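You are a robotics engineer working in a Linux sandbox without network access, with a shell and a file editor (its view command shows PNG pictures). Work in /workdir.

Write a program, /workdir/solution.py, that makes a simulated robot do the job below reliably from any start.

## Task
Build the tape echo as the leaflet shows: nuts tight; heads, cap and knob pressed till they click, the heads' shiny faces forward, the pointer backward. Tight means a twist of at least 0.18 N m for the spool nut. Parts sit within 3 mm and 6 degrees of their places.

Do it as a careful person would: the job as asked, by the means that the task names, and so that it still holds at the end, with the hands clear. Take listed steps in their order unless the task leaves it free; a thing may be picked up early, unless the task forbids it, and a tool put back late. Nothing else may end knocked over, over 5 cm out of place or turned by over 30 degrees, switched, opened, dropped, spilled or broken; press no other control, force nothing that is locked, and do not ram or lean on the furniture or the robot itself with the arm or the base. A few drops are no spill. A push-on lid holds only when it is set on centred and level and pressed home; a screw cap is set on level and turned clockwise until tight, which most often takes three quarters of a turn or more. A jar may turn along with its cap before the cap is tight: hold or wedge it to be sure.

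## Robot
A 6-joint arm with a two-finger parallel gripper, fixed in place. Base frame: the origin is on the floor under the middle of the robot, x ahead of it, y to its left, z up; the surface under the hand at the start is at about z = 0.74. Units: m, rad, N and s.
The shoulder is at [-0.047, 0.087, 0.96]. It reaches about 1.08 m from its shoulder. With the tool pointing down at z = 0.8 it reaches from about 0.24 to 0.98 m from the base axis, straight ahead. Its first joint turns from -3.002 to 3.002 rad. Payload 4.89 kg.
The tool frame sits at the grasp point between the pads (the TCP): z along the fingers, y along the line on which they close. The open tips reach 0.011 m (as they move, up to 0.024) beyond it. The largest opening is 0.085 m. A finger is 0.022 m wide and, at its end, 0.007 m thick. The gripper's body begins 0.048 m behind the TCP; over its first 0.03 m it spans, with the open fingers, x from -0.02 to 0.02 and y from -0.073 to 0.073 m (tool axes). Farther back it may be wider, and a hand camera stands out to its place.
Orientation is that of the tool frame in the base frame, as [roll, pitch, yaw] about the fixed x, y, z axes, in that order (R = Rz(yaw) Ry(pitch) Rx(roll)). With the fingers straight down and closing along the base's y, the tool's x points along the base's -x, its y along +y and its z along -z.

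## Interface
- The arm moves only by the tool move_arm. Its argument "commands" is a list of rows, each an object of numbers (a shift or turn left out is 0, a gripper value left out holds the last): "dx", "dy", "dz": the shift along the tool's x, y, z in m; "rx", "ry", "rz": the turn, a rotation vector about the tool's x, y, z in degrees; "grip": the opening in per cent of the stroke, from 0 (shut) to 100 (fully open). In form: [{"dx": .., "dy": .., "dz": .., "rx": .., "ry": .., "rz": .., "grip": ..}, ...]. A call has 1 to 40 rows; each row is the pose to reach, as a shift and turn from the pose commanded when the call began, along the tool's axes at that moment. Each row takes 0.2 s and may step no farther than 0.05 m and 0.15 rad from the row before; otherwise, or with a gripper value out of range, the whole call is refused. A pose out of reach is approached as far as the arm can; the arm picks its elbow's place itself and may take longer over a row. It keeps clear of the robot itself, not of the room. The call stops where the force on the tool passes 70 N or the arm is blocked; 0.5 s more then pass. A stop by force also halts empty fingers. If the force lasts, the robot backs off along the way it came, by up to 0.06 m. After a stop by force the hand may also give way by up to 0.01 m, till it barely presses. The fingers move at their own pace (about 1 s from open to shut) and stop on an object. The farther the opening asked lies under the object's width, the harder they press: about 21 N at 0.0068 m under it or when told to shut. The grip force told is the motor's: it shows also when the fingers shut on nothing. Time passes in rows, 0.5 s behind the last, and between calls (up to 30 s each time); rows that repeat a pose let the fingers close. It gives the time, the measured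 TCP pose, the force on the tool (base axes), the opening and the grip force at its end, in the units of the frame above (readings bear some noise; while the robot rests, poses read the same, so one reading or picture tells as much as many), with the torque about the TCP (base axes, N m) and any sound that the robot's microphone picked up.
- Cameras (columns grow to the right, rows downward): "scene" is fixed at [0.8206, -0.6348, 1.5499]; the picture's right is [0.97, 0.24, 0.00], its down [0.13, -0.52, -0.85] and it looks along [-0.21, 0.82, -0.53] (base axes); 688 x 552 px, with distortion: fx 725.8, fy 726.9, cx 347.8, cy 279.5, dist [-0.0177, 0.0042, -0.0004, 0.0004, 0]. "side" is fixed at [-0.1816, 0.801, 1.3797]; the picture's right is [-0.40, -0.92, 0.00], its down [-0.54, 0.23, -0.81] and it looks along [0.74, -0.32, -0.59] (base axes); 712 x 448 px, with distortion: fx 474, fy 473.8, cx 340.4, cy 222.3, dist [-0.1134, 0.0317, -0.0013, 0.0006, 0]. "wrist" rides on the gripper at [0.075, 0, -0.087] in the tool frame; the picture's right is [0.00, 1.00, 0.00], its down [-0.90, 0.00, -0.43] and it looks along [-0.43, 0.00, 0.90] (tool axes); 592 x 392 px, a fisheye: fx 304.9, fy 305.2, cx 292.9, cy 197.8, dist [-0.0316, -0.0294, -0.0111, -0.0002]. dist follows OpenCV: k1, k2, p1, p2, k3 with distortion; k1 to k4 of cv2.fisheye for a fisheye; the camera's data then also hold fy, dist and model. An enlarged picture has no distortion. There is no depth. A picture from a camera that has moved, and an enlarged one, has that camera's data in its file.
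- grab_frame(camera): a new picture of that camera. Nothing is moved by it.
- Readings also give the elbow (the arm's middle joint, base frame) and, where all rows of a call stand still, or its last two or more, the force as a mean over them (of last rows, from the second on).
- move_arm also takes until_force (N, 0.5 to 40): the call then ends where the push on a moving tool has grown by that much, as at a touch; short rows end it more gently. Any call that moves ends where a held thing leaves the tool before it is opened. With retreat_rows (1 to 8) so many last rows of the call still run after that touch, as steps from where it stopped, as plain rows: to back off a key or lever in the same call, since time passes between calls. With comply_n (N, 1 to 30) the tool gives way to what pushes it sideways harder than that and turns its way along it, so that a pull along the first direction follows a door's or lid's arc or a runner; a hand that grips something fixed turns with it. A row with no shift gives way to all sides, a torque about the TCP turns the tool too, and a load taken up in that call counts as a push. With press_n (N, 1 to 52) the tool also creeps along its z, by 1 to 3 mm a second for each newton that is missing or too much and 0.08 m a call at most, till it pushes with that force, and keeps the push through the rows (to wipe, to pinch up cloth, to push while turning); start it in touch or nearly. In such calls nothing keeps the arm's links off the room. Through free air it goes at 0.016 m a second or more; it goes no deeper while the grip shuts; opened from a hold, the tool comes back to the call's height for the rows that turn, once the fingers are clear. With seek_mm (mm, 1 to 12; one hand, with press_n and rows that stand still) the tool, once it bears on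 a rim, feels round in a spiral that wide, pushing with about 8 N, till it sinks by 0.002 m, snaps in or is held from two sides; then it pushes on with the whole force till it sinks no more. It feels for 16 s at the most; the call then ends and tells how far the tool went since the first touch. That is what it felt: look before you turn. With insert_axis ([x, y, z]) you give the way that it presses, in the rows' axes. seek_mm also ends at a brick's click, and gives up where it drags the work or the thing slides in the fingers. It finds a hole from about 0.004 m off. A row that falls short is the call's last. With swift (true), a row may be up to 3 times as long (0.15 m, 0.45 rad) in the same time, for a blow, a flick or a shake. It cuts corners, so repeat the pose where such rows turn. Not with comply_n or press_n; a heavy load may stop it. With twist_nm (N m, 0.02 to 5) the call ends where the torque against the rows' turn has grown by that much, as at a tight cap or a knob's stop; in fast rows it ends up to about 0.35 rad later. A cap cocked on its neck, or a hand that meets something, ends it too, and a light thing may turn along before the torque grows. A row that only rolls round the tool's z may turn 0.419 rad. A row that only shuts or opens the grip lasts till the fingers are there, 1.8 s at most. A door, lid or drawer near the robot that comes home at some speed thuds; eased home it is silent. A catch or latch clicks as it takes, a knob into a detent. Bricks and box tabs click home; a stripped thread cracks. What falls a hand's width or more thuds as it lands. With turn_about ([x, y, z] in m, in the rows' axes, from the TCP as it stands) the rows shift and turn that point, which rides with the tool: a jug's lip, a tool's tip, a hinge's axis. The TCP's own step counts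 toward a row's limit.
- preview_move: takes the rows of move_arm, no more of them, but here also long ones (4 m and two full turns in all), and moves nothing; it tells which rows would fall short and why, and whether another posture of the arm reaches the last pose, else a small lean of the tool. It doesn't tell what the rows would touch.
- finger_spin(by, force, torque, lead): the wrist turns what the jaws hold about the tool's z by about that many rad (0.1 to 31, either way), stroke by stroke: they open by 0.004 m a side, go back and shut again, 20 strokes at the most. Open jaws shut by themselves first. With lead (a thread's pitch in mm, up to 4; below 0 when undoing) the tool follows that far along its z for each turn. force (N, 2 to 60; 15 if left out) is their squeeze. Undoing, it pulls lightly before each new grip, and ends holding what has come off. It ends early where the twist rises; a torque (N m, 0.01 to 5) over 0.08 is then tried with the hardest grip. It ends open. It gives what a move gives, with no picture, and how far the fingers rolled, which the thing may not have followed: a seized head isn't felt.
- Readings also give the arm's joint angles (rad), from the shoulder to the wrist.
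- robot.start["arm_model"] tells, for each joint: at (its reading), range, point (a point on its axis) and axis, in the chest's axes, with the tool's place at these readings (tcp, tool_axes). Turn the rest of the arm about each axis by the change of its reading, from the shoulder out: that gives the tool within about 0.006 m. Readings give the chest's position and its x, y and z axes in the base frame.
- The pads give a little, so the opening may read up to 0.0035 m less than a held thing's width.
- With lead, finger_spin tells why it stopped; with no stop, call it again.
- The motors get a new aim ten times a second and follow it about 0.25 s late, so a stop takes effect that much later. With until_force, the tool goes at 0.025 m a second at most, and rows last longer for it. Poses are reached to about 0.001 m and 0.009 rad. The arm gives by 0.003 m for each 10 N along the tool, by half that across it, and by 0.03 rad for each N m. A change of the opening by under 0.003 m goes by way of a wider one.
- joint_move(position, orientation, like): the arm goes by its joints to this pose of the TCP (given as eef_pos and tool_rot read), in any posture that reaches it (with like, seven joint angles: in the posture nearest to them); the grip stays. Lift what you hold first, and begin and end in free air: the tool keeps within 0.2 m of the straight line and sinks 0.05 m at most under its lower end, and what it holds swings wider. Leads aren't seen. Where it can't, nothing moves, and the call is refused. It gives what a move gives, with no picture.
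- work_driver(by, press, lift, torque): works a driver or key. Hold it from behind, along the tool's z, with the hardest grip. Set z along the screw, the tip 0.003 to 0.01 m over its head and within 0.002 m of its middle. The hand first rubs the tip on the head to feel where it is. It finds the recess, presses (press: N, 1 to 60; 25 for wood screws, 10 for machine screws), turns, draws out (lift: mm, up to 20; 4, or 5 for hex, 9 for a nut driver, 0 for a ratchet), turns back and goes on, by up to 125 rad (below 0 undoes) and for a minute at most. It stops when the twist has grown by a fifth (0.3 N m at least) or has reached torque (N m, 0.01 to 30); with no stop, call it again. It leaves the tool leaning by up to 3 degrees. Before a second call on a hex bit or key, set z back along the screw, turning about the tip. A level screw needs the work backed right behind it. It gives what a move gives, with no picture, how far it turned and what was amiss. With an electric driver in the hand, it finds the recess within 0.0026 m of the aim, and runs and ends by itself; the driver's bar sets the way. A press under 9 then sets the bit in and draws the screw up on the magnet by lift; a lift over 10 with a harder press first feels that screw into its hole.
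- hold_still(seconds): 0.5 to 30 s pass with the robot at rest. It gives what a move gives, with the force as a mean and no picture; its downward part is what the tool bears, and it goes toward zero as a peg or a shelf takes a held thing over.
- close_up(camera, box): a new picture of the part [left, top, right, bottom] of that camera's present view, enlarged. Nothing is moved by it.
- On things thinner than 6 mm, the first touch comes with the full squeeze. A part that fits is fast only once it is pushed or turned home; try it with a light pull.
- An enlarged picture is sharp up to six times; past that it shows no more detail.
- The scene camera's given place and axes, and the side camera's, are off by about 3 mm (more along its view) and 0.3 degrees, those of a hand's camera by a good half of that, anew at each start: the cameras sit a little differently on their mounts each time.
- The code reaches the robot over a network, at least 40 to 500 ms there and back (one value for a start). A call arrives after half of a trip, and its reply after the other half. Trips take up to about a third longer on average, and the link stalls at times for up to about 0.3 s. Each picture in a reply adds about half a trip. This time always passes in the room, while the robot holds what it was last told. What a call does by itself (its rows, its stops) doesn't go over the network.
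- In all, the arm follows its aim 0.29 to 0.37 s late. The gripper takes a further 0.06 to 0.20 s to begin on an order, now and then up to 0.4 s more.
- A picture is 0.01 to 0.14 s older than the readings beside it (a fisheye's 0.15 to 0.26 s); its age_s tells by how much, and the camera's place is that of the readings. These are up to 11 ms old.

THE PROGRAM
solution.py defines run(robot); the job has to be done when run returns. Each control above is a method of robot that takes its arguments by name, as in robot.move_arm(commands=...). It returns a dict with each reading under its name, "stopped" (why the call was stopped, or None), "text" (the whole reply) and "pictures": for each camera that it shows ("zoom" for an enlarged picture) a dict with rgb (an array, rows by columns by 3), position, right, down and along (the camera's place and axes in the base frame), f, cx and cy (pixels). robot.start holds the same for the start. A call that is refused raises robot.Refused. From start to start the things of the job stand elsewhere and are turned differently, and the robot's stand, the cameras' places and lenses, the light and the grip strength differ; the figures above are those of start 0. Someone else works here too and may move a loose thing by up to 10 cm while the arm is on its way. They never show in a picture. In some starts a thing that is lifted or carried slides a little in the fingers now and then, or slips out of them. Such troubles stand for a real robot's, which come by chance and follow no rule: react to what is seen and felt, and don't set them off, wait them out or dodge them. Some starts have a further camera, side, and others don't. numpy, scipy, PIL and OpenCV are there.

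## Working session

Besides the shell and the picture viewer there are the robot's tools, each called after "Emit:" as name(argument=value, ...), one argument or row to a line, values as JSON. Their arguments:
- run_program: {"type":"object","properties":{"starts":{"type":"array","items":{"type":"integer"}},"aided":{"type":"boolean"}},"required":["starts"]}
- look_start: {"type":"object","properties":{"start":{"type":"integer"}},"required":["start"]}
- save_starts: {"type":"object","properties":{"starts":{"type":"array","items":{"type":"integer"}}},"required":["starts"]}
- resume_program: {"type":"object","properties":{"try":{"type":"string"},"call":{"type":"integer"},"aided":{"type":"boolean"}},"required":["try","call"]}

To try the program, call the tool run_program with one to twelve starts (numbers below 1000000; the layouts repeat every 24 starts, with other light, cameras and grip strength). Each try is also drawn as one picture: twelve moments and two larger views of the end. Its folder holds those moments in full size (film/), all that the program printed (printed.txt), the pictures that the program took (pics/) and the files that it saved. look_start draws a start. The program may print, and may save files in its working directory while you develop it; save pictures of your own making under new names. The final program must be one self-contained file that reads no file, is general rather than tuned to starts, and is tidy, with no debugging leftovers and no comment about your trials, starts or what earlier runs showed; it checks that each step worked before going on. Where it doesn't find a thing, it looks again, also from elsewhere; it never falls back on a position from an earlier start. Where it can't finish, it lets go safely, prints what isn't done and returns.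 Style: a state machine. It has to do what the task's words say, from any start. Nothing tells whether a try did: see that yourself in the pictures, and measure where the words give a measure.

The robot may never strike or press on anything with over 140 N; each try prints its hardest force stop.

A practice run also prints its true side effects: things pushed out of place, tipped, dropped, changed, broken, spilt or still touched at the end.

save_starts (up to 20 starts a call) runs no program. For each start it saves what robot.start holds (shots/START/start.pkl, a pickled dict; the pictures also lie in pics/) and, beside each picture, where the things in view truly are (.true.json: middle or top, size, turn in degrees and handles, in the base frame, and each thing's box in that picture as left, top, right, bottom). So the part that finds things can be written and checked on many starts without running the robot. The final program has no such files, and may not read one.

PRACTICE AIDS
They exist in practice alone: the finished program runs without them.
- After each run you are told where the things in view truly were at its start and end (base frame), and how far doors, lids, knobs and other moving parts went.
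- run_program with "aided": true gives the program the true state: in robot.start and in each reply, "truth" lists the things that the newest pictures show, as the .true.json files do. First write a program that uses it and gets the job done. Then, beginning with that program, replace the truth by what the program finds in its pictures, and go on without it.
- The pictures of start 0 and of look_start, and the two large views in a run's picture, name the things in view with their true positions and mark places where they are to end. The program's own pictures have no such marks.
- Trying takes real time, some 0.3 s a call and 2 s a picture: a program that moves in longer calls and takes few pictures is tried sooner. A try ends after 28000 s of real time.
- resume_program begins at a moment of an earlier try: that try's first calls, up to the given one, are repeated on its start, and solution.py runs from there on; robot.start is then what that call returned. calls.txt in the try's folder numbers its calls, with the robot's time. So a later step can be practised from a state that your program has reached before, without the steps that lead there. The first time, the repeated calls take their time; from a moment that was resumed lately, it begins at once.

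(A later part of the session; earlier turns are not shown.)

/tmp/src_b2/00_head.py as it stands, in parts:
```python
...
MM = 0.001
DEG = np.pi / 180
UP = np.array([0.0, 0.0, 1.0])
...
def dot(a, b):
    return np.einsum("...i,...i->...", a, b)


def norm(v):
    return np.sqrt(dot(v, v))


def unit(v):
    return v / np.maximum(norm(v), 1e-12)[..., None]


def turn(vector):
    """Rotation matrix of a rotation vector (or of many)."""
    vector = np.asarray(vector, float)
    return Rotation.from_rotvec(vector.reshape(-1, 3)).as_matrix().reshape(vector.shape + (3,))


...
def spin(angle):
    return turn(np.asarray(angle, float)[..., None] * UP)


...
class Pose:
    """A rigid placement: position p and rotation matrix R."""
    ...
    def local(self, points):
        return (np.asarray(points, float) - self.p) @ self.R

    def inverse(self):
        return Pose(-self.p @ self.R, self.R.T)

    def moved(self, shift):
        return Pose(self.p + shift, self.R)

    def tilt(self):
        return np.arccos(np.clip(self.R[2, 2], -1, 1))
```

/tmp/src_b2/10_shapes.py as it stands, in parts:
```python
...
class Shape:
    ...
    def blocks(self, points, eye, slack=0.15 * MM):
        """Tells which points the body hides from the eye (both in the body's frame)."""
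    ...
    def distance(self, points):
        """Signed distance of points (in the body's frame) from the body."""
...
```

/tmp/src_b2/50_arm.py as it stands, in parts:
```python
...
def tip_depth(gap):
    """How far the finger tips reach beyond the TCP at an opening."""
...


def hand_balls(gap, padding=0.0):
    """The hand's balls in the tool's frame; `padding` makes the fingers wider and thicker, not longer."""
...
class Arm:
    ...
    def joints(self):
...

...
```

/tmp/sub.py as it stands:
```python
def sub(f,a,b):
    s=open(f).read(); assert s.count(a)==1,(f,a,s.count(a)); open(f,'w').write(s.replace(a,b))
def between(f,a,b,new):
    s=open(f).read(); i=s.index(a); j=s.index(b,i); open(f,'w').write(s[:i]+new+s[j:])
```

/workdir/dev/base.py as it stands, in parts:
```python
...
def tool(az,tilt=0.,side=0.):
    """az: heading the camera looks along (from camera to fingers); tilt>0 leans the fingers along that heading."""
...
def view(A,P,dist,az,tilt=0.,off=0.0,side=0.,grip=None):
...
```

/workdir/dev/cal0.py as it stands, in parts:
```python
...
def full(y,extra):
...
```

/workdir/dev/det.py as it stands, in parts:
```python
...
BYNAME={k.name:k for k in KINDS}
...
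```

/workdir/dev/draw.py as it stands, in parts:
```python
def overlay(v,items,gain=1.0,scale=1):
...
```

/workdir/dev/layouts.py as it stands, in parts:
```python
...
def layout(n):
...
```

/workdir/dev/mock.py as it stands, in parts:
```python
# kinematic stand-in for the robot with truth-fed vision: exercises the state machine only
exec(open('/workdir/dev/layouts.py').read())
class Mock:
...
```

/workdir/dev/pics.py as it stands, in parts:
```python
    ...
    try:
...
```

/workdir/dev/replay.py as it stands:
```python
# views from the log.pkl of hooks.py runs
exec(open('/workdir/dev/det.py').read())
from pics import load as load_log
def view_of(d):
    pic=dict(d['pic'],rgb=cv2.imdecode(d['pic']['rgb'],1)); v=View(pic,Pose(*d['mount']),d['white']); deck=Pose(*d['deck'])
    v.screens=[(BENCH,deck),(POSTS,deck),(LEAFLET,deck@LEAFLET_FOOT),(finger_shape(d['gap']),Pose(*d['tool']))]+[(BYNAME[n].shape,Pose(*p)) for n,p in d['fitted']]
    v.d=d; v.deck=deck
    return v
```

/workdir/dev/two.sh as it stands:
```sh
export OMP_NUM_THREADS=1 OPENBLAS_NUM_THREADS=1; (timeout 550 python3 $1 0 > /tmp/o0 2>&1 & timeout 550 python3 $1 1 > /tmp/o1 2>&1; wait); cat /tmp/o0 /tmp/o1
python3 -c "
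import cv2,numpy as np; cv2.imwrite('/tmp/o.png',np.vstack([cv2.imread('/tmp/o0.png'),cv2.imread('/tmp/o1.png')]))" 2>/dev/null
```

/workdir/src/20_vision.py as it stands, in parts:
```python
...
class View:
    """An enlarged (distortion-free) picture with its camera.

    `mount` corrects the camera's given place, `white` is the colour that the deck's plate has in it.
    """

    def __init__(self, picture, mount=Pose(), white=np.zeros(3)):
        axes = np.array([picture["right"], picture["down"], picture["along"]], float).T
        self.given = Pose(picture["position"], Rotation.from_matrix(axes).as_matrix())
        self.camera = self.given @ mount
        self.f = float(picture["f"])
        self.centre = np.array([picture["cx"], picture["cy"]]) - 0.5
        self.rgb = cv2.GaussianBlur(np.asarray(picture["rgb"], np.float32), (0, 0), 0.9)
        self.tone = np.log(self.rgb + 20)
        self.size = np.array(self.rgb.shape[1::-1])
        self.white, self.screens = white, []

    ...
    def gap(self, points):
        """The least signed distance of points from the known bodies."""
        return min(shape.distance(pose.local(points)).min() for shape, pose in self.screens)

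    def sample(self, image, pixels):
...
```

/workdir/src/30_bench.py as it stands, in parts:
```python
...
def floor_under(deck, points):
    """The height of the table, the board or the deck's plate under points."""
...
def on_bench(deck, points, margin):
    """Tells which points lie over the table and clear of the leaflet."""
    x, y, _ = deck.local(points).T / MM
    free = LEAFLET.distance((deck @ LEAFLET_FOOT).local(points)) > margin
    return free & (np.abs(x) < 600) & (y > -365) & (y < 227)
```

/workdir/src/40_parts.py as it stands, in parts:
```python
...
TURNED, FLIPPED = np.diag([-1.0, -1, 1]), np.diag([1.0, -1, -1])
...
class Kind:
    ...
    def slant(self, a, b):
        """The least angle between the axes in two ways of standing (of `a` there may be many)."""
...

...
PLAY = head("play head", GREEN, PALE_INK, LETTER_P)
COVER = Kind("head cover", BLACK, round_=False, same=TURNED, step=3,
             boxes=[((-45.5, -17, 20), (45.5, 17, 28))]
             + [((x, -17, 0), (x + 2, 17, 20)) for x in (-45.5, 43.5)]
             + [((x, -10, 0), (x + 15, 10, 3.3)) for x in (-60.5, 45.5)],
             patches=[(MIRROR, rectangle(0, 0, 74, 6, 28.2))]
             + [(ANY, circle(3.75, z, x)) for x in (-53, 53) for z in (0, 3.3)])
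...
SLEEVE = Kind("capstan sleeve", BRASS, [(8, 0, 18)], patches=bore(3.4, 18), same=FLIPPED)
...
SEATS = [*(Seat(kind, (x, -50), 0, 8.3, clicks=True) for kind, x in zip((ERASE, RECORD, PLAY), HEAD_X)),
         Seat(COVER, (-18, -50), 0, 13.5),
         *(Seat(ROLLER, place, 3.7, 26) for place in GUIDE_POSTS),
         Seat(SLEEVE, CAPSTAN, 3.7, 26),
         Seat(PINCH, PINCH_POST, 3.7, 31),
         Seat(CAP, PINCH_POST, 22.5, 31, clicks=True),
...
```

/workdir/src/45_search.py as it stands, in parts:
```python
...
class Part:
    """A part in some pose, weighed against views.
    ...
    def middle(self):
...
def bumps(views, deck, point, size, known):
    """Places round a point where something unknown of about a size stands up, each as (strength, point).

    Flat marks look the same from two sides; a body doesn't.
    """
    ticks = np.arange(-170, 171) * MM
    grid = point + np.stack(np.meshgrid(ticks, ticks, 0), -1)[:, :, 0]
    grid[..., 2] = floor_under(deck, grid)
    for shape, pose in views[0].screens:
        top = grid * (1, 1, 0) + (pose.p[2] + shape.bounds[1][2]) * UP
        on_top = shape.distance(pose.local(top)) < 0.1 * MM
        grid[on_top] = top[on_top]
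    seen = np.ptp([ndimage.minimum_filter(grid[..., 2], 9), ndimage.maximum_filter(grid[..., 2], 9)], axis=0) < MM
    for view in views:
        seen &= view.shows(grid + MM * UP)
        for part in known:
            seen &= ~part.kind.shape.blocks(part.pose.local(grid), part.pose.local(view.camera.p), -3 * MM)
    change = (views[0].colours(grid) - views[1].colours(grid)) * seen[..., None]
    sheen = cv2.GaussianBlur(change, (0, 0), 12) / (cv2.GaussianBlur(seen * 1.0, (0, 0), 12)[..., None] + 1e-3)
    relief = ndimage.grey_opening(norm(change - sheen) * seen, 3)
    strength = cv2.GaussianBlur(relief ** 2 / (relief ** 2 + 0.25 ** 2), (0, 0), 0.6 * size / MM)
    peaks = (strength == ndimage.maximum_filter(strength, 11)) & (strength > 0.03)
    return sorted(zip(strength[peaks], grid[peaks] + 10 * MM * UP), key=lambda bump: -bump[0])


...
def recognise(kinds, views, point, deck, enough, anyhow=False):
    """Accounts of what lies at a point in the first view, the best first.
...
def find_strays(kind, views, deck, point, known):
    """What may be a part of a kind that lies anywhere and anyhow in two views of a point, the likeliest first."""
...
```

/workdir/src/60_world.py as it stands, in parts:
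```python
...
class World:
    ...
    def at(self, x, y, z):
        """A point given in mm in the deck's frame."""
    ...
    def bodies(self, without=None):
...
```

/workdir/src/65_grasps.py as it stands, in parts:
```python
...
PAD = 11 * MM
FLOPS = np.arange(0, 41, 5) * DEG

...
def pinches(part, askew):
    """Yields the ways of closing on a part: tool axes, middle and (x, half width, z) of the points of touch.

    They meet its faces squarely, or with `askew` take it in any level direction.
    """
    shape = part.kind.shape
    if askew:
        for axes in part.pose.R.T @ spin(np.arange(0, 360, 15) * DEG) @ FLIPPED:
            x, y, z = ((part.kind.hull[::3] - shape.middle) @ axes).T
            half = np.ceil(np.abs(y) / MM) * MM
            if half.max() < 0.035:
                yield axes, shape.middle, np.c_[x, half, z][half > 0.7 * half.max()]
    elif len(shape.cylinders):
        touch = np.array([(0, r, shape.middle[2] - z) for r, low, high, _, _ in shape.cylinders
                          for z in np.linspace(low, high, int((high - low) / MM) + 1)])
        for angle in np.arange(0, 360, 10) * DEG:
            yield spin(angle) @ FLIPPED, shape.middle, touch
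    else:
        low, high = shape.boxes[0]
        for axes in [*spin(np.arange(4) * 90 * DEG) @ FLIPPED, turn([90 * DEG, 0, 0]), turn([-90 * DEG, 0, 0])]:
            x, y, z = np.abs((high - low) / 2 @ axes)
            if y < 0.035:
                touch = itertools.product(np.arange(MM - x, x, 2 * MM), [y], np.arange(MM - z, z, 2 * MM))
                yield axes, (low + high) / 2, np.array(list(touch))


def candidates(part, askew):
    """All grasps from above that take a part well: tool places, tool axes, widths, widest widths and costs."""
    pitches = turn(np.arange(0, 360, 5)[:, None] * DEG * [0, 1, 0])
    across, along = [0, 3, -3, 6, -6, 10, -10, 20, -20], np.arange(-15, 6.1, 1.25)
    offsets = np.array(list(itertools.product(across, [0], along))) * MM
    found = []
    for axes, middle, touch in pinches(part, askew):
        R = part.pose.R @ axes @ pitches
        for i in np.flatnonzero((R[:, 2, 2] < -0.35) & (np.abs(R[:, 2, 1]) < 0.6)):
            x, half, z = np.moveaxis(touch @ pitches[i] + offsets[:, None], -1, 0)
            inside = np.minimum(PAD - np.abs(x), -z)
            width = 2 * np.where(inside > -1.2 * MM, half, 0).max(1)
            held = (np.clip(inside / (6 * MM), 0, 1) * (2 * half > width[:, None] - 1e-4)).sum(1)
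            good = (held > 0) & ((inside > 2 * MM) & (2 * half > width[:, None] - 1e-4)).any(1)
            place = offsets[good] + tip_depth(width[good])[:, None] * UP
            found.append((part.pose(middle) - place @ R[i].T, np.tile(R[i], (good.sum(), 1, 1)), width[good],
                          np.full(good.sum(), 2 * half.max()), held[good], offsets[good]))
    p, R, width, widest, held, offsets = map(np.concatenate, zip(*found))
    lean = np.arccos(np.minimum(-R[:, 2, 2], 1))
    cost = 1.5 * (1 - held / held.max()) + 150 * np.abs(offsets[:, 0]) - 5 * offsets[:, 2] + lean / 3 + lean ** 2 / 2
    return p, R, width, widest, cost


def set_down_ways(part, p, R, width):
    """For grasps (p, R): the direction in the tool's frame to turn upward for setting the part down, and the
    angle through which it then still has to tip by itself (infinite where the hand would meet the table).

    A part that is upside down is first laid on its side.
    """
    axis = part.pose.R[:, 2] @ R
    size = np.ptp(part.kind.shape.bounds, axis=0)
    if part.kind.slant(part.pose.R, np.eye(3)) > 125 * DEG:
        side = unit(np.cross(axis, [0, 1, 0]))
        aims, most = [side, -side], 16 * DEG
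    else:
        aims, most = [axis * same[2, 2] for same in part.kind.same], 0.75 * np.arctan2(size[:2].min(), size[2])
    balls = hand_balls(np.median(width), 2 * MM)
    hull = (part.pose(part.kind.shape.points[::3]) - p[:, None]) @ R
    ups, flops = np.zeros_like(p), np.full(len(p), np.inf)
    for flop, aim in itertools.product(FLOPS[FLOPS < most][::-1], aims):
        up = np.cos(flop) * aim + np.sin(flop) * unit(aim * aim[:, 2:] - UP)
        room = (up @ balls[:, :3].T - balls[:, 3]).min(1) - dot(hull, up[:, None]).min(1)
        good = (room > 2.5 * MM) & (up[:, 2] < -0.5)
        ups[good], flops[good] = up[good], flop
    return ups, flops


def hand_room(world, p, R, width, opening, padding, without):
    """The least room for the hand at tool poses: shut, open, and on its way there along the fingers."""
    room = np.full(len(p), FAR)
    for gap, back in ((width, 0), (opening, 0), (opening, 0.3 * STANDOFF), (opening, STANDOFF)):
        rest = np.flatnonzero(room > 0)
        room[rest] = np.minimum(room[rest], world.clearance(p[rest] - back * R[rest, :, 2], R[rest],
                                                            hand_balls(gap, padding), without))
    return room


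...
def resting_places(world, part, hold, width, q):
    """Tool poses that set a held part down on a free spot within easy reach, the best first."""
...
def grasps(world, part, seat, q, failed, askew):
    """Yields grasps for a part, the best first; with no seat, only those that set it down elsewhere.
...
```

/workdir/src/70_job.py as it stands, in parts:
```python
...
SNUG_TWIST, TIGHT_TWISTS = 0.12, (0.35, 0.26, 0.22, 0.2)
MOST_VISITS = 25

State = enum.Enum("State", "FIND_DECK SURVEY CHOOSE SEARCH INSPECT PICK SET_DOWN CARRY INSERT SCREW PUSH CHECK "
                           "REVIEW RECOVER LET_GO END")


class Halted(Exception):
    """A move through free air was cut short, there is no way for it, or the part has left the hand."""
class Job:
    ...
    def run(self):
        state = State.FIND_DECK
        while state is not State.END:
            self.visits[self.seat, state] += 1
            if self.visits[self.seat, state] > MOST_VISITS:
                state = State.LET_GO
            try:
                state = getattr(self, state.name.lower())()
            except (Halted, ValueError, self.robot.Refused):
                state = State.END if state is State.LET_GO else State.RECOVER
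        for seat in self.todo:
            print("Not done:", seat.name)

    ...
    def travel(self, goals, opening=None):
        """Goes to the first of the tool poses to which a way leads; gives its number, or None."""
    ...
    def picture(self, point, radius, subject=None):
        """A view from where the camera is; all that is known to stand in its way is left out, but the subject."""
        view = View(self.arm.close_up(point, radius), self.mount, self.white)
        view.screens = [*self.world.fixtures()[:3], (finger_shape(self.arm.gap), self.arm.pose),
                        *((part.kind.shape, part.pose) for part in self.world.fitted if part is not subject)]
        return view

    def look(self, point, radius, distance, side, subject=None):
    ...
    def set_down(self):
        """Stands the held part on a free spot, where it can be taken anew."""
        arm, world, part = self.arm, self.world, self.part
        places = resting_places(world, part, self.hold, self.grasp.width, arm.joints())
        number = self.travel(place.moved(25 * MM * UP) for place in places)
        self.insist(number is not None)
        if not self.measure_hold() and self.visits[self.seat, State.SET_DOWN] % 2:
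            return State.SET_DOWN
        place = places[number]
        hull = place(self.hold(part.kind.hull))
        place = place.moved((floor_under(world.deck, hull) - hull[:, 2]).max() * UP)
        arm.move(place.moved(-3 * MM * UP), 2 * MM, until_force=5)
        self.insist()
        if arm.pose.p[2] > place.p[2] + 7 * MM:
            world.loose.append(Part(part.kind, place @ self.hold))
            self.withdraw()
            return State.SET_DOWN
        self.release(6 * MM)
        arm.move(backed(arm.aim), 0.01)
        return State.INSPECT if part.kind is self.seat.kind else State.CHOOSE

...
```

```bash
cd /workdir; cp -r src /tmp/src_b3; python3 - <<'E'
exec(open('/tmp/sub.py').read())
f='src/20_vision.py'
sub(f,"""    `mount` corrects the camera's given place, `white` is the colour that the deck's plate has in it.
""","""    `mount` corrects the camera's given place, `white` is the colour that the deck's plate has in it.
    `screens` are the bodies known to be there, `props` those that may have been moved, each as (shape, pose).
""")
sub(f,"self.white, self.screens = white, []","self.white, self.screens, self.props = white, [], []")
sub(f,'''        """The least signed distance of points from the known bodies."""
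        return min(shape.distance(pose.local(points)).min() for shape, pose in self.screens)
''','''        """The least distance of points from the known bodies; it is negative only for points within a screen."""
        gaps = [shape.distance(pose.local(points)).min() for shape, pose in self.screens + self.props]
        return min(*gaps[:len(self.screens)], np.abs(gaps).min())
''')
f='src/45_search.py'
sub(f,"""    for shape, pose in views[0].screens:
        top = grid * (1, 1, 0) + (pose.p[2] + shape.bounds[1][2]) * UP
        on_top = shape.distance(pose.local(top)) < 0.1 * MM
""","""    for shape, pose in views[0].screens + views[0].props:
        top = grid * (1, 1, 0) + pose(shape.corners)[:, 2].max() * UP
        on_top = (shape.distance(pose.local(top)) < MM) & (top[..., 2] > grid[..., 2])
""")
sub(f,"""            seen &= ~part.kind.shape.blocks(part.pose.local(grid), part.pose.local(view.camera.p), -3 * MM)
""","""            over, eye = part.pose.local(grid + 3.5 * MM * UP), part.pose.local(view.camera.p)
            seen &= ~part.kind.shape.blocks(over, eye, -3 * MM)
""")
sub(f,"""    peaks = (strength == ndimage.maximum_filter(strength, 11)) & (strength > 0.03)
    return sorted(zip(strength[peaks], grid[peaks] + 10 * MM * UP), key=lambda bump: -bump[0])
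""","""    peaks = (strength == ndimage.maximum_filter(strength, 11)) & (strength > 0.03) & on_bench(deck, grid, 0)
    return sorted(zip(strength[peaks], grid[peaks] + 10 * MM * UP), key=lambda bump: -bump[0])
""")
sub('src/30_bench.py',"x, y, _ = deck.local(points).T / MM","x, y, _ = np.moveaxis(deck.local(points), -1, 0) / MM")
f='src/70_job.py'
sub(f,"""                        *((part.kind.shape, part.pose) for part in self.world.fitted if part is not subject)]
""","""                        *((part.kind.shape, part.pose) for part in self.world.fitted if part is not subject)]
        view.props = [(part.kind.shape, part.pose) for part in self.world.loose]
""")
sub(f,"MOST_VISITS = 25\n","")
sub(f,'''                           "REVIEW RECOVER LET_GO END")
''','''                           "REVIEW RECOVER LET_GO END")
# How often a state may come up for one part before the job is given up.
MOST_VISITS = dict.fromkeys(State, 25) | dict.fromkeys((State.CHOOSE, State.SEARCH, State.INSPECT), 150)
''')
sub(f,"> MOST_VISITS:","> MOST_VISITS[state]:")
f='src/65_grasps.py'
sub(f,"FLOPS = np.arange(0, 41, 5) * DEG","FLOPS = np.arange(0, 56, 5) * DEG")
sub(f,"""    They meet its faces squarely, or with `askew` take it in any level direction.
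""","""    They meet its faces squarely, a long part also near its ends, or with `askew` take it in any level direction.
""")
sub(f,"""            if y < 0.035:
                touch = itertools.product(np.arange(MM - x, x, 2 * MM), [y], np.arange(MM - z, z, 2 * MM))
                yield axes, (low + high) / 2, np.array(list(touch))
""","""            touch = np.array(list(itertools.product(np.arange(MM - x, x, 2 * MM), [y], np.arange(MM - z, z, 2 * MM))))
            for shift in (0, -0.035, 0.035)[:3 if high[0] > 0.04 else 1] if y < 0.035 else ():
                yield axes, (low + high) / 2 + (shift, 0, 0), touch - shift * axes[0]
""")
sub(f,"""            found.append((part.pose(middle) - place @ R[i].T, np.tile(R[i], (good.sum(), 1, 1)), width[good],
                          np.full(good.sum(), 2 * half.max()), held[good], offsets[good]))
""","""            found.append((part.pose(middle) - place @ R[i].T, np.tile(R[i], (good.sum(), 1, 1)), width[good],
                          np.full(good.sum(), 2 * half.max()), held[good],
                          150 * np.abs(offsets[good, 0]) - 5 * offsets[good, 2] + 60 * abs(middle[0])))
""")
sub(f,"""    p, R, width, widest, held, offsets = map(np.concatenate, zip(*found))
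""","""    p, R, width, widest, held, off_middle = map(np.concatenate, zip(*found))
""")
sub(f,"""    cost = 1.5 * (1 - held / held.max()) + 150 * np.abs(offsets[:, 0]) - 5 * offsets[:, 2] + lean / 3 + lean ** 2 / 2
    return p, R, width, widest, cost
""","""    return p, R, width, widest, 1.5 * (1 - held / held.max()) + off_middle + lean / 3 + lean ** 2 / 2
""")
between(f,"def set_down_ways","def hand_room",'''def set_down_ways(part, p, R, width):
    """For grasps (p, R): the direction in the tool's frame to turn upward for setting the part down, and the
    angle through which it then still has to tip by itself (infinite where the hand would meet the table).

    A part that is upside down is first laid on its side; the long cover is turned right over by one end.
    """
    kind, axes = part.kind, part.pose.R.T @ R
    size = np.ptp(kind.shape.bounds, axis=0)
    by_halves = kind.slant(part.pose.R, np.eye(3)) > 125 * DEG and kind is not COVER
    if by_halves:
        aims = [unit(np.cross(axes[:, 2], [0, sign, 0])) for sign in (1, -1)]
    else:
        aims = [axes[:, 2] * same[2, 2] for same in kind.same]
    balls = hand_balls(np.median(width), 2 * MM)
    hull = (part.pose(kind.shape.points[::3]) - p[:, None]) @ R
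    ups, flops = np.zeros_like(p), np.full(len(p), np.inf)
    for flop, aim in itertools.product(FLOPS[::-1], aims):
        way = unit(aim * aim[:, 2:] - UP)
        slender = size[2] * norm(dot(axes[:, :2], way[:, None]) / size[:2])
        up = np.cos(flop) * aim + np.sin(flop) * way
        good = (up[:, 2] < -0.3) & (flop < (16 * DEG if by_halves else 0.75 * np.arctan2(1, slender)))
        room = (up[good] @ balls[:, :3].T - balls[:, 3]).min(1) - dot(hull[good], up[good, None]).min(1)
        good[good] = room > 2.5 * MM
        ups[good], flops[good] = up[good], flop
    return ups, flops


''')
E
cat > dev/cover_test.py <<'E'
exec(open('/workdir/dev/layouts.py').read())
rng=np.random.default_rng(int(sys.argv[1]))
KS=[BYNAME[n] for n in os.environ.get('KINDS','head cover').split(',')]
for trial in range(int(os.environ.get('N',6))):
    n=rng.integers(24); w,q,start=layout(n); deck=w.deck; k=KS[trial%len(KS)]; i=[s.kind for s in SEATS].index(k); seat=SEATS[i]
    w.loose=[p for p in w.loose if not any(p.kind is s.kind for s in SEATS[:i+1])]; w.fitted=[Part(s.kind,deck@s.place) for s in SEATS[:i]]; others=list(w.loose)
    for R0 in (np.eye(3),FLIPPED,turn([90*DEG,0,0])):
        while 1:
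            R=spin(rng.uniform(0,6.3))@R0; m=w.at(rng.uniform(-350,350),rng.uniform(-250,100),0); pose=Pose(m-R@k.shape.middle,R); h=pose(k.hull)
            pose=pose.moved(UP*(floor_under(deck,m)-h[:,2].min())); w.loose=others
            if np.ptp(floor_under(deck,h))==0 and min(sh.distance(ps.local(pose(k.hull[::3])+.0015*UP)).min() for sh,ps in w.bodies())>.001: break
        part=Part(k,pose); w.loose=others+[part]; t0=time.time()
        g=next(grasps(w,part,seat,q,[],False),None); s='%d %s tilt %.0f at %s %.1fs: '%(n,k.name,pose.tilt()/DEG,(deck.local(m)/MM).round()[:2].tolist(),time.time()-t0)
        if g:
            s+='direct %s lean %.0f cam %.2f tip %s w %.0f'%(g.direct,np.arccos(min(1,-g.tool.R[2,2]))/DEG,g.tool.R[2,0],(g.hold.inverse()(UP*tip_depth(g.width))/MM).round(1).tolist(),g.width/MM)
            if not g.direct:
                P=resting_places(w,part,g.hold,g.width,q)[0]; s+=' -> lean %.0f cam %.2f part tilt %.0f'%(np.arccos(-P.R[2,2])/DEG,P.R[2,0],(P@g.hold).tilt()/DEG)
        print(s,flush=True)
E
sh dev/two.sh dev/cover_test.py
```

```text
20 head cover tilt 0 at [-321.0, -244.0] 0.7s: direct True lean 0 cam 0.00 tip [0.0, 0.0, 15.3] w 34
20 head cover tilt 180 at [289.0, -38.0] 0.5s: 
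20 head cover tilt 90 at [161.0, -189.0] 2.2s: direct False lean 15 cam 0.26 tip [0.3, 1.2, 24.0] w 8 -> lean 65 cam 0.00 part tilt 25
15 head cover tilt 0 at [-330.0, -207.0] 0.9s: direct True lean 0 cam 0.00 tip [0.0, 0.0, 15.3] w 34
15 head cover tilt 180 at [-255.0, 3.0] 1.2s: direct False lean 55 cam 0.82 tip [11.2, 0.0, 16.2] w 34 -> lean 70 cam -0.94 part tilt 55
15 head cover tilt 90 at [86.0, -221.0] 3.2s: direct False lean 30 cam 0.50 tip [3.7, -6.5, 24.0] w 8 -> lean 65 cam -0.00 part tilt 25
9 head cover tilt 0 at [-115.0, -197.0] 0.6s: direct True lean 0 cam 0.00 tip [0.0, 0.0, 15.3] w 34
9 head cover tilt 180 at [-67.0, -181.0] 0.4s: 
9 head cover tilt 90 at [-276.0, -30.0] 3.0s: direct False lean 15 cam -0.26 tip [0.3, 1.2, 24.0] w 8 -> lean 65 cam 0.00 part tilt 25
19 head cover tilt 0 at [302.0, -210.0] 0.6s: direct True lean 0 cam 0.00 tip [0.0, 0.0, 15.3] w 34
19 head cover tilt 180 at [-330.0, 2.0] 0.3s: 
19 head cover tilt 90 at [-304.0, 44.0] 2.1s: direct False lean 15 cam 0.26 tip [0.3, 1.2, 24.0] w 8 -> lean 65 cam 0.00 part tilt 25
14 head cover tilt 0 at [-192.0, -206.0] 0.6s: direct True lean 0 cam 0.00 tip [0.0, 0.0, 15.3] w 34
14 head cover tilt 180 at [42.0, -149.0] 1.1s: direct False lean 60 cam 0.87 tip [30.0, 0.0, 15.3] w 34 -> lean 70 cam -0.94 part tilt 50
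14 head cover tilt 90 at [223.0, -31.0] 2.0s: direct False lean 10 cam -0.17 tip [0.9, 4.9, 24.0] w 8 -> lean 65 cam 0.00 part tilt 25
1 head cover tilt 0 at [244.0, -199.0] 0.7s: direct True lean 0 cam 0.00 tip [0.0, 0.0, 15.2] w 34
1 head cover tilt 180 at [-94.0, -222.0] 0.8s: 
1 head cover tilt 90 at [-129.0, -186.0] 2.4s: direct False lean 15 cam 0.26 tip [0.3, 1.2, 24.0] w 8 -> lean 65 cam 0.00 part tilt 25
11 head cover tilt 0 at [35.0, -240.0] 0.8s: direct True lean 0 cam 0.00 tip [0.0, 0.0, 15.3] w 34
11 head cover tilt 180 at [-68.0, -179.0] 1.2s: direct False lean 55 cam 0.82 tip [35.7, 0.0, 16.2] w 34 -> lean 70 cam -0.94 part tilt 55
11 head cover tilt 90 at [29.0, -153.0] 2.4s: direct False lean 25 cam 0.42 tip [-2.1, -4.5, 24.0] w 8 -> lean 65 cam 0.00 part tilt 25
12 head cover tilt 0 at [292.0, -236.0] 0.6s: direct True lean 0 cam 0.00 tip [0.0, 0.0, 15.3] w 34
12 head cover tilt 180 at [-28.0, -228.0] 0.5s: 
12 head cover tilt 90 at [247.0, -42.0] 2.1s: direct False lean 25 cam 0.42 tip [-2.1, -4.5, 24.0] w 8 -> lean 65 cam 0.00 part tilt 25
19 head cover tilt 0 at [201.0, -183.0] 0.6s: direct True lean 0 cam 0.00 tip [0.0, 0.0, 15.3] w 34
19 head cover tilt 180 at [-216.0, -221.0] 0.6s: direct False lean 55 cam 0.82 tip [-35.7, -0.0, 16.2] w 34 -> lean 70 cam -0.94 part tilt 55
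19 head cover tilt 90 at [-158.0, -248.0] 2.8s: direct False lean 15 cam -0.26 tip [0.3, 1.2, 24.0] w 8 -> lean 65 cam 0.00 part tilt 25
6 head cover tilt 0 at [-199.0, -26.0] 0.7s: direct True lean 0 cam 0.00 tip [0.0, 0.0, 15.3] w 34
6 head cover tilt 180 at [325.0, -197.0] 0.8s: direct False lean 55 cam 0.82 tip [35.7, -0.0, 16.2] w 34 -> lean 70 cam -0.94 part tilt 55
6 head cover tilt 90 at [229.0, 60.0] 1.7s: direct False lean 15 cam -0.26 tip [-0.6, 2.4, 24.0] w 8 -> lean 65 cam -0.00 part tilt 25
1 head cover tilt 0 at [-306.0, 39.0] 0.6s: direct True lean 0 cam 0.00 tip [0.0, 0.0, 15.3] w 34
1 head cover tilt 180 at [31.0, -181.0] 1.3s: direct False lean 55 cam 0.82 tip [-35.7, 0.0, 16.2] w 34 -> lean 70 cam -0.94 part tilt 55
1 head cover tilt 90 at [-180.0, -160.0] 2.1s: direct False lean 15 cam 0.26 tip [0.3, 1.2, 24.0] w 8 -> lean 65 cam 0.00 part tilt 25
15 head cover tilt 0 at [238.0, 4.0] 0.5s: direct True lean 0 cam 0.00 tip [0.0, 0.0, 16.5] w 34
15 head cover tilt 180 at [192.0, 27.0] 0.4s: 
15 head cover tilt 90 at [0.0, -223.0] 2.4s: direct False lean 15 cam 0.26 tip [0.3, 1.2, 24.0] w 8 -> lean 65 cam 0.00 part tilt 25
```

```bash
cd /workdir; python3 - <<'E'
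exec(open('/tmp/sub.py').read())
f='src/65_grasps.py'
sub(f,"""    ups, flops = np.zeros_like(p), np.full(len(p), np.inf)
    for flop, aim in""","""    ahead = hull[..., 2].min(1) > -20 * MM
    ups, flops = np.zeros_like(p), np.full(len(p), np.inf)
    for flop, aim in""")
sub(f,"good = (up[:, 2] < -0.3) & (flop","good = ahead & (up[:, 2] < -0.3) & (flop")
f='src/70_job.py'
sub(f,"""        places = resting_places(world, part, self.hold, self.grasp.width, arm.joints())
        number = self.travel(place.moved(25 * MM * UP) for place in places)
""","""        places = resting_places(world, part, self.hold, self.grasp.width, arm.joints())
        if places and part.kind.slant(places[0].R @ self.hold.R, np.eye(3)) > 60 * DEG:
            handy = (place for place in places[:150:5]
                     if any(grasps(world, Part(part.kind, place @ self.hold), None, arm.joints(), [], False)))
            places = [*itertools.islice(handy, 1), *places]
        number = self.travel(place.moved(25 * MM * UP) for place in places)
""")
sub(f,'''        """Stands the held part on a free spot, where it can be taken anew."""''','''        """Sets the held part down on a free spot: upright, or else where the hand can go on turning it."""''')
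E
python3 - <<'E'
s=open('/workdir/dev/cover_test.py').read()
s=s.replace("        print(s,flush=True)","""        else:
            g=next(grasps(w,part,seat,q,[],True),None); t0=time.time()
            if g:
                P=resting_places(w,part,g.hold,g.width,q)
                i=next((i for i,place in enumerate(P[:150:5]) if any(grasps(w,Part(k,place@g.hold),None,q,[],False))),None)
                s+='askew w %.0f lean %.0f handy %s %.0fs'%(g.width/MM,np.arccos(min(1,-g.tool.R[2,2]))/DEG,i,time.time()-t0)
        print(s,flush=True)""")
open('/workdir/dev/cover_test.py','w').write(s)
E
N=10 sh dev/two.sh dev/cover_test.py | grep -v "tilt 0 at"
```

```text
20 head cover tilt 180 at [289.0, -38.0] 0.5s: askew w 40 lean 20 handy 0 1s
20 head cover tilt 90 at [161.0, -189.0] 2.4s: direct False lean 15 cam 0.26 tip [0.3, 1.2, 24.0] w 8 -> lean 65 cam 0.00 part tilt 25
15 head cover tilt 180 at [-255.0, 3.0] 1.0s: direct False lean 55 cam 0.82 tip [26.2, 0.0, 18.0] w 34 -> lean 70 cam -0.94 part tilt 55
15 head cover tilt 90 at [86.0, -221.0] 2.4s: direct False lean 25 cam 0.42 tip [1.6, -3.4, 24.0] w 8 -> lean 65 cam -0.00 part tilt 25
9 head cover tilt 180 at [-67.0, -181.0] 0.4s: askew w 36 lean 0 handy 2 2s
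9 head cover tilt 90 at [-276.0, -30.0] 2.3s: direct False lean 15 cam -0.26 tip [0.3, 1.2, 24.0] w 8 -> lean 65 cam 0.00 part tilt 25
19 head cover tilt 180 at [-330.0, 2.0] 0.3s: askew w 36 lean 0 handy 0 1s
19 head cover tilt 90 at [-304.0, 44.0] 2.2s: direct False lean 15 cam 0.26 tip [0.3, 1.2, 24.0] w 8 -> lean 65 cam 0.00 part tilt 25
14 head cover tilt 180 at [42.0, -149.0] 1.0s: direct False lean 60 cam 0.87 tip [30.0, 0.0, 15.3] w 34 -> lean 70 cam -0.94 part tilt 50
14 head cover tilt 90 at [223.0, -31.0] 1.8s: direct False lean 10 cam -0.17 tip [0.9, 4.9, 24.0] w 8 -> lean 65 cam 0.00 part tilt 25
1 head cover tilt 180 at [-94.0, -222.0] 0.5s: askew w 36 lean 0 handy 1 2s
1 head cover tilt 90 at [-129.0, -186.0] 2.1s: direct False lean 15 cam 0.26 tip [0.3, 1.2, 24.0] w 8 -> lean 65 cam 0.00 part tilt 25
6 head cover tilt 180 at [-126.0, -184.0] 0.5s: askew w 36 lean 0 handy 2 2s
6 head cover tilt 90 at [-213.0, -48.0] 1.9s: direct False lean 25 cam -0.42 tip [-2.1, -4.5, 24.0] w 8 -> lean 65 cam 0.00 part tilt 25
21 head cover tilt 180 at [-306.0, 4.0] 0.8s: askew w 36 lean 10 handy 1 1s
21 head cover tilt 90 at [-261.0, -224.0] 2.5s: direct False lean 25 cam 0.42 tip [-2.1, -4.5, 24.0] w 8 -> lean 65 cam 0.00 part tilt 25
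3 head cover tilt 180 at [141.0, -147.0] 0.8s: direct False lean 55 cam 0.82 tip [35.7, 0.0, 16.2] w 34 -> lean 70 cam -0.94 part tilt 55
3 head cover tilt 90 at [49.0, -217.0] 2.4s: direct False lean 25 cam -0.42 tip [1.6, -3.4, 24.0] w 8 -> lean 65 cam -0.00 part tilt 25
1 head cover tilt 180 at [278.0, -46.0] 0.8s: direct False lean 55 cam 0.82 tip [35.7, 0.0, 16.2] w 34 -> lean 70 cam -0.94 part tilt 55
1 head cover tilt 90 at [-105.0, -190.0] 1.9s: direct False lean 15 cam 0.26 tip [0.3, 1.2, 24.0] w 8 -> lean 65 cam 0.00 part tilt 25
11 head cover tilt 180 at [-68.0, -179.0] 1.0s: direct False lean 55 cam 0.82 tip [35.7, 0.0, 16.2] w 34 -> lean 70 cam -0.94 part tilt 55
11 head cover tilt 90 at [29.0, -153.0] 2.4s: direct False lean 25 cam 0.42 tip [-2.1, -4.5, 24.0] w 8 -> lean 65 cam 0.00 part tilt 25
12 head cover tilt 180 at [-28.0, -228.0] 0.5s: askew w 36 lean 0 handy 3 3s
12 head cover tilt 90 at [247.0, -42.0] 2.1s: direct False lean 25 cam 0.42 tip [-2.1, -4.5, 24.0] w 8 -> lean 65 cam 0.00 part tilt 25
19 head cover tilt 180 at [-216.0, -221.0] 0.6s: direct False lean 55 cam 0.82 tip [-35.7, -0.0, 16.2] w 34 -> lean 70 cam -0.94 part tilt 55
19 head cover tilt 90 at [-158.0, -248.0] 2.4s: direct False lean 15 cam -0.26 tip [0.3, 1.2, 24.0] w 8 -> lean 65 cam 0.00 part tilt 25
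6 head cover tilt 180 at [325.0, -197.0] 0.8s: direct False lean 55 cam 0.82 tip [35.7, -0.0, 16.2] w 34 -> lean 70 cam -0.94 part tilt 55
6 head cover tilt 90 at [229.0, 60.0] 2.0s: direct False lean 15 cam -0.26 tip [-0.6, 2.4, 24.0] w 8 -> lean 65 cam -0.00 part tilt 25
1 head cover tilt 180 at [31.0, -181.0] 1.0s: direct False lean 55 cam 0.82 tip [-35.7, 0.0, 16.2] w 34 -> lean 70 cam -0.94 part tilt 55
1 head cover tilt 90 at [-180.0, -160.0] 2.0s: direct False lean 15 cam 0.26 tip [0.3, 1.2, 24.0] w 8 -> lean 65 cam 0.00 part tilt 25
15 head cover tilt 180 at [192.0, 27.0] 0.5s: askew w 38 lean 0 handy 0 1s
15 head cover tilt 90 at [0.0, -223.0] 2.0s: direct False lean 15 cam 0.26 tip [0.3, 1.2, 24.0] w 8 -> lean 65 cam 0.00 part tilt 25
2 head cover tilt 180 at [-16.0, -205.0] 1.0s: direct False lean 55 cam 0.82 tip [-35.7, 0.0, 16.2] w 34 -> lean 70 cam -0.94 part tilt 55
2 head cover tilt 90 at [-174.0, -224.0] 2.2s: direct False lean 15 cam 0.26 tip [0.3, 1.2, 24.0] w 8 -> lean 65 cam 0.00 part tilt 25
11 head cover tilt 180 at [-249.0, 1.0] 0.6s: askew w 36 lean 0 handy 11 7s
11 head cover tilt 90 at [-256.0, -234.0] 1.8s: direct False lean 25 cam 0.42 tip [1.6, -3.4, 24.0] w 8 -> lean 65 cam -0.00 part tilt 25
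10 head cover tilt 180 at [-80.0, -243.0] 0.5s: askew w 36 lean 0 handy 0 1s
10 head cover tilt 90 at [228.0, -228.0] 1.4s: direct False lean 25 cam 0.42 tip [-2.1, -4.5, 24.0] w 8 -> lean 65 cam 0.00 part tilt 25
4 head cover tilt 180 at [-94.0, -230.0] 0.6s: askew w 36 lean 0 handy 3 2s
4 head cover tilt 90 at [-163.0, -151.0] 2.7s: direct False lean 15 cam 0.26 tip [0.3, 1.2, 24.0] w 8 -> lean 65 cam 0.00 part tilt 25
```

```bash
cd /workdir; sed -i 's/    v.d=d; v.deck=deck/    v.d=d; v.deck=deck; v.props=[(BYNAME[n].shape,Pose(*p)) for n,p in d["loose"]]/' dev/replay.py; cat > /tmp/t.py <<'E'
exec(open('/workdir/dev/replay.py').read())
L={d['n']:d for d in load_log('023_start43') if d['what']=='pic'}
for ns in ((76,77),(80,81)):
    ds=[L[n] for n in ns]; views=[view_of(d) for d in ds]; d=ds[0]; deck=views[0].deck; kind=SLEEVE
    known=[Part(BYNAME[n],Pose(*p)) for n,p in d['loose']+d['fitted']]
    t0=time.time(); B=bumps(views,deck,d["point"],kind.shape.radius,known); F=find_strays(kind,views,deck,d["point"],known)
    print(ns,[(round(a,2),(deck.local(b)/MM).round().tolist()) for a,b in B[:5]],[(p.lie.name,round(p.score,2),(deck.local(p.middle())/MM).round(1).tolist(),round(p.pose.tilt()/DEG)) for p in F],time.time()-t0)
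E
python3 /tmp/t.py; sh dev/two.sh dev/drop_test.py | cut -c1-220
```

```text
(76, 77) [(np.float64(0.47), [231.0, -52.0, -27.0]), (np.float64(0.08), [14.0, 4.0, 10.0]), (np.float64(0.08), [-10.0, -53.0, 38.0]), (np.float64(0.07), [-15.0, 4.0, 10.0])] [('LODGED', np.float64(0.49), [234.7, -53.9, -28.4], 86)] 8.663594007492065
(80, 81) [(np.float64(0.53), [230.0, -52.0, -27.0])] [('LODGED', np.float64(0.56), [234.5, -54.2, -29.6], 89)] 9.449628114700317
1:23 erase head truth [-91.0, -120.0, -53.0] 90 | 7s | FLAT 0.70 err 1 tilt 90  B ['0.30@3', '0.08@209', '0.03@162']
1:130 record head truth [-176.0, 0.0, -41.0] 90 | 6s | FLAT 0.73 err 3 tilt 90  B ['0.48@11', '0.47@4', '0.08@148', '0.07@132']
1:165 head cover truth [-15.0, -76.0, 1.0] 30 | 22s  B ['0.16@24']
19:23 erase head truth [-43.0, -77.0, 9.0] 90 | 5s | FLAT 0.76 err 1 tilt 90  B ['0.30@6']
19:100 roller cap truth [119.0, -207.0, -53.0] 87 | 23s | FLAT 0.67 err 3 tilt 90 | LODG 0.60 err 240 tilt 110 | FLAT 0.36 err 257 tilt 90  B ['0.44@2', '0.13@187', '0.12@169', '0.06@249']
19:146 spool nut truth [-19.0, 111.0, -44.0] 106 | 50s | LODG 0.54 err 195 tilt 71 | LODG 0.55 err 4 tilt 78 | LODG 0.45 err 27 tilt 103 | LODG 0.34 err 210 tilt 78  B ['0.31@162', '0.17@224', '0.09@11', '0.08@16']
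19:244 speed knob truth [36.0, 42.0, 9.0] 0 | 70s | FLAT 0.77 err 1 tilt 0 | LODG 0.51 err 104 tilt 4 | LODG 0.43 err 117 tilt 79  B ['0.22@7', '0.18@124', '0.11@93', '0.08@85']
21:38 erase head truth [-215.0, -41.0, -39.0] 0 | 18s | FLAT 0.83 err 0 tilt 0  B ['0.58@2', '0.09@119', '0.08@132', '0.04@104']
21:92 guide roller truth [112.0, -252.0, -51.0] 90 | 30s | FLAT 0.64 err 1 tilt 90 | FLAT 0.31 err 280 tilt 0 | LODG 0.37 err 283 tilt 159  B ['0.29@5', '0.15@121', '0.14@273', '0.11@285']
21:151 roller cap truth [24.0, -172.0, -54.0] 0 | 40s | LODG 0.65 err 3 tilt 24 | LODG 0.57 err 184 tilt 107 | LODG 0.51 err 187 tilt 73 | LODG 0.39 err 157 tilt 40  B ['0.33@2', '0.08@179', '0.08@176', '0.07@127']
21:178 full spool truth [-156.0, -57.0, -21.0] 90 | 9s | LODG 0.31 err 6 tilt 100  B ['0.50@14', '0.13@117', '0.03@214']
21:246 spool nut truth [33.0, 105.0, -43.0] 166 | 30s | FLAT 0.68 err 1 tilt 180 | FLAT 0.36 err 113 tilt 90  B ['0.44@165', '0.13@15', '0.10@15', '0.09@84']
21:343 speed knob truth [3.0, -16.0, 14.0] 96 | 37s | FLAT 0.52 err 2 tilt 90  B ['0.31@2', '0.19@33', '0.07@65']
15:79 pinch roller truth [164.0, -53.0, -42.0] 180 | 15s | FLAT 0.74 err 1 tilt 0 | LODG 0.41 err 163 tilt 121  B ['0.42@2', '0.12@91', '0.11@92', '0.04@149']
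15:99 roller cap truth [114.0, 23.0, 7.0] 0 | 18s | FLAT 0.53 err 2 tilt 0 | LODG 0.47 err 178 tilt 114  B ['0.35@183', '0.26@2', '0.23@132', '0.04@168']
15:128 empty spool truth [171.0, 23.0, -44.0] 0 | 4s | FLAT 0.77 err 1 tilt 0  B ['0.27@22']
15:165 speed knob truth [16.0, -5.0, 9.0] 180 | 10s | FLAT 0.71 err 1 tilt 180  B ['0.22@3', '0.09@50']
1:123 record head truth [-178.0, 2.0, -41.0] 90 | 6s | FLAT 0.69 err 2 tilt 90  B ['0.46@10', '0.46@5', '0.08@150', '0.06@145']
1:146 play head truth [-6.0, -180.0, -51.0] 90 | 14s | FLAT 0.54 err 2 tilt 90  B ['0.53@2', '0.34@108', '0.05@135', '0.03@88']
1:230 capstan sleeve truth [69.0, -46.0, 34.0] 32 | 7s | LODG 0.81 err 2 tilt 32  B ['0.74@143', '0.72@106', '0.65@17', '0.62@103']
19:75 guide roller truth [238.0, 53.0, -40.0] 90 | 4s | FLAT 0.83 err 1 tilt 90  B ['0.55@11', '0.18@36', '0.13@100', '0.13@91']
19:105 roller cap truth [-42.0, -202.0, -53.0] 90 | 26s | FLAT 0.62 err 1 tilt 90 | LODG 0.43 err 170 tilt 101 | LODG 0.29 err 305 tilt 30  B ['0.53@11', '0.07@304', '0.05@285', '0.05@147']
19:230 speed knob truth [215.0, -36.0, -37.0] 96 | 49s | LODG 0.75 err 1 tilt 100 | FLAT 0.46 err 274 tilt 90 | LODG 0.39 err 216 tilt 107  B ['0.15@7', '0.12@200', '0.11@270', '0.05@157']
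21:23 erase head truth [-108.0, -35.0, 11.0] 180 | 20s | FLAT 0.77 err 0 tilt 180  B ['0.43@3', '0.14@88', '0.06@126', '0.05@125']
21:64 play head truth [-153.0, -183.0, -52.0] 90 | 6s | FLAT 0.71 err 1 tilt 90  B ['0.40@4']
21:131 capstan sleeve truth [197.0, 85.0, -41.0] 90 | 8s | FLAT 0.65 err 1 tilt 90  B ['0.45@3', '0.13@241', '0.12@200', '0.11@249']
21:163 roller cap truth [63.0, -74.0, 10.0] 90 | 47s | FLAT 0.60 err 1 tilt 90 | LODG 0.60 err 90 tilt 103 | LODG 0.45 err 112 tilt 93 | LODG 0.41 err 55 tilt 98  B ['0.36@3', '0.11@117', '0.09@91', '0.09@57']
21:230 empty spool truth [98.0, 35.0, 24.0] 41 | 23s | LODG 0.78 err 2 tilt 40 | FLAT 0.39 err 18 tilt 0  B ['0.26@25', '0.25@21', '0.06@138']
21:335 speed knob truth [241.0, -41.0, -40.0] 0 | 10s | FLAT 0.68 err 1 tilt 0  B ['0.31@7']
15:64 capstan sleeve truth [102.0, -63.0, 8.0] 90 | 11s | FLAT 0.61 err 1 tilt 90  B ['0.56@1', '0.22@110', '0.11@142', '0.10@157']
15:89 roller cap truth [170.0, 43.0, -41.0] 87 | 29s | FLAT 0.54 err 1 tilt 90 | LODG 0.44 err 147 tilt 149  B ['0.57@4', '0.22@188', '0.21@102', '0.16@96']
15:117 full spool truth [-112.0, 46.0, 10.0] 9 | 5s | FLAT 0.75 err 4 tilt 0  B ['0.31@54', '0.22@19', '0.18@139']
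15:138 spool nut truth [-179.0, 89.0, -44.0] 180 | 34s | FLAT 0.57 err 1 tilt 0 | FLAT 0.34 err 129 tilt 90 | LODG 0.29 err 54 tilt 9  B ['0.51@6', '0.09@123', '0.05@79', '0.03@91']
15:182 speed knob truth [5.0, 6.0, 9.0] 0 | 21s | FLAT 0.74 err 1 tilt 0 | LODG 0.40 err 71 tilt 86  B ['0.28@2', '0.08@77', '0.05@55']
```

```bash
cd /workdir; cat > /tmp/t.py <<'E'
exec(open('/workdir/dev/replay.py').read())
L={d['n']:d for d in load_log('021_start1') if d['what']=='pic'}
ims=[]
for ns in ((162,163),(165,166),(167,168)):
    ds=[L[n] for n in ns]; views=[view_of(d) for d in ds]; d=ds[0]; deck=views[0].deck; kind=COVER
    print([x['state'] for x in ds],[t for t in d['truth'] if t['name']==kind.name])
    known=[Part(BYNAME[n],Pose(*p)) for n,p in d['loose']+d['fitted']]
    t0=time.time(); B=bumps(views,deck,d["point"],kind.shape.radius,known)
    print(ns,[(round(a,2),(deck.local(b)/MM).round().tolist()) for a,b in B[:5]])
    F=[]
    for a,b in B[:1]:
        for order in (views,views[::-1]):
            f=recognise([kind],order,b,deck,0.7,True); F+=f
            print([(p.lie.name,round(p.score,2),(deck.local(p.middle())/MM).round(1).tolist(),round(p.pose.tilt()/DEG)) for p in f[:4]],time.time()-t0)
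    F.sort(key=lambda p:-p.weight)
    for v in views: ims.append(cv2.resize(overlay(v,[(kind.shape,p.pose) for p in F[:1]],1.5),(480,480))[...,::-1])
cv2.imwrite('/tmp/p.png',np.vstack([np.hstack(ims[0::2]),np.hstack(ims[1::2])]))
E
python3 /tmp/t.py | cut -c1-400
```

```text
['CHECK head cover', 'CHECK head cover'] [{'name': 'head cover', 'centre': [0.506, 0.497, 0.803], 'size': [0.12, 0.034, 0.028], 'yaw': 45.0, 'tilt': 30, 'foot_top_z': [0.76, 0.845]}]
(162, 163) [(np.float64(0.17), [-35.0, -33.0, 10.0])]
[('FLAT', np.float64(0.18), [-14.6, -75.3, 14.1], 180), ('FLAT', np.float64(0.16), [-10.8, -75.0, 17.0], 90), ('FLAT', np.float64(0.11), [-23.7, -73.0, 17.0], 90), ('FLAT', np.float64(0.11), [-13.6, -75.9, 17.0], 90)] 7.6768646240234375
[('FLAT', np.float64(0.11), [-43.7, -94.1, 17.0], 90), ('LODGED', np.float64(0.08), [-26.2, -108.9, -1.3], 83), ('FLAT', np.float64(0.05), [5.1, -25.8, 14.1], 0), ('LODGED', np.float64(0.06), [-11.4, -114.0, 17.6], 98)] 13.465598583221436
['SEARCH head cover', 'SEARCH head cover'] [{'name': 'head cover', 'centre': [0.506, 0.497, 0.803], 'size': [0.12, 0.034, 0.028], 'yaw': 45.0, 'tilt': 30, 'foot_top_z': [0.76, 0.845]}]
(165, 166) [(np.float64(0.16), [-21.0, -99.0, -40.0])]
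[('LEANING', np.float64(0.15), [-4.9, -86.9, -15.1], 35), ('LODGED', np.float64(0.17), [-5.7, -104.6, -3.6], 81), ('LODGED', np.float64(0.17), [-15.5, -105.6, -2.3], 88), ('FLAT', np.float64(0.12), [-50.3, -90.6, 14.1], 0)] 9.702492952346802
[('LEANING', np.float64(0.26), [-12.2, -82.0, -12.6], 39), ('LODGED', np.float64(0.22), [-59.2, -105.4, -24.4], 100), ('LODGED', np.float64(0.2), [-13.0, -91.8, -3.1], 61), ('LODGED', np.float64(0.19), [-24.7, -99.5, 28.7], 111)] 17.762308359146118
['SEARCH head cover', 'SEARCH head cover'] [{'name': 'head cover', 'centre': [0.506, 0.497, 0.803], 'size': [0.12, 0.034, 0.028], 'yaw': 45.0, 'tilt': 30, 'foot_top_z': [0.76, 0.845]}]
(167, 168) [(np.float64(0.22), [5.0, -124.0, -52.0])]
[('FLAT', np.float64(0.13), [-10.9, -63.5, 17.0], 90), ('FLAT', np.float64(0.14), [-10.1, -62.4, 17.0], 90), ('LEANING', np.float64(0.13), [-7.5, -85.0, -13.8], 38), ('LEANING', np.float64(0.12), [-22.8, -90.1, -15.8], 34)] 7.980980157852173
[('LODGED', np.float64(0.16), [-9.6, -91.3, -5.6], 64), ('LEANING', np.float64(0.13), [52.3, -105.7, -37.1], 18), ('FLAT', np.float64(0.11), [28.3, -86.8, 14.1], 0), ('LEANING', np.float64(0.13), [15.4, -98.1, -35.1], 34)] 15.057719469070435
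```

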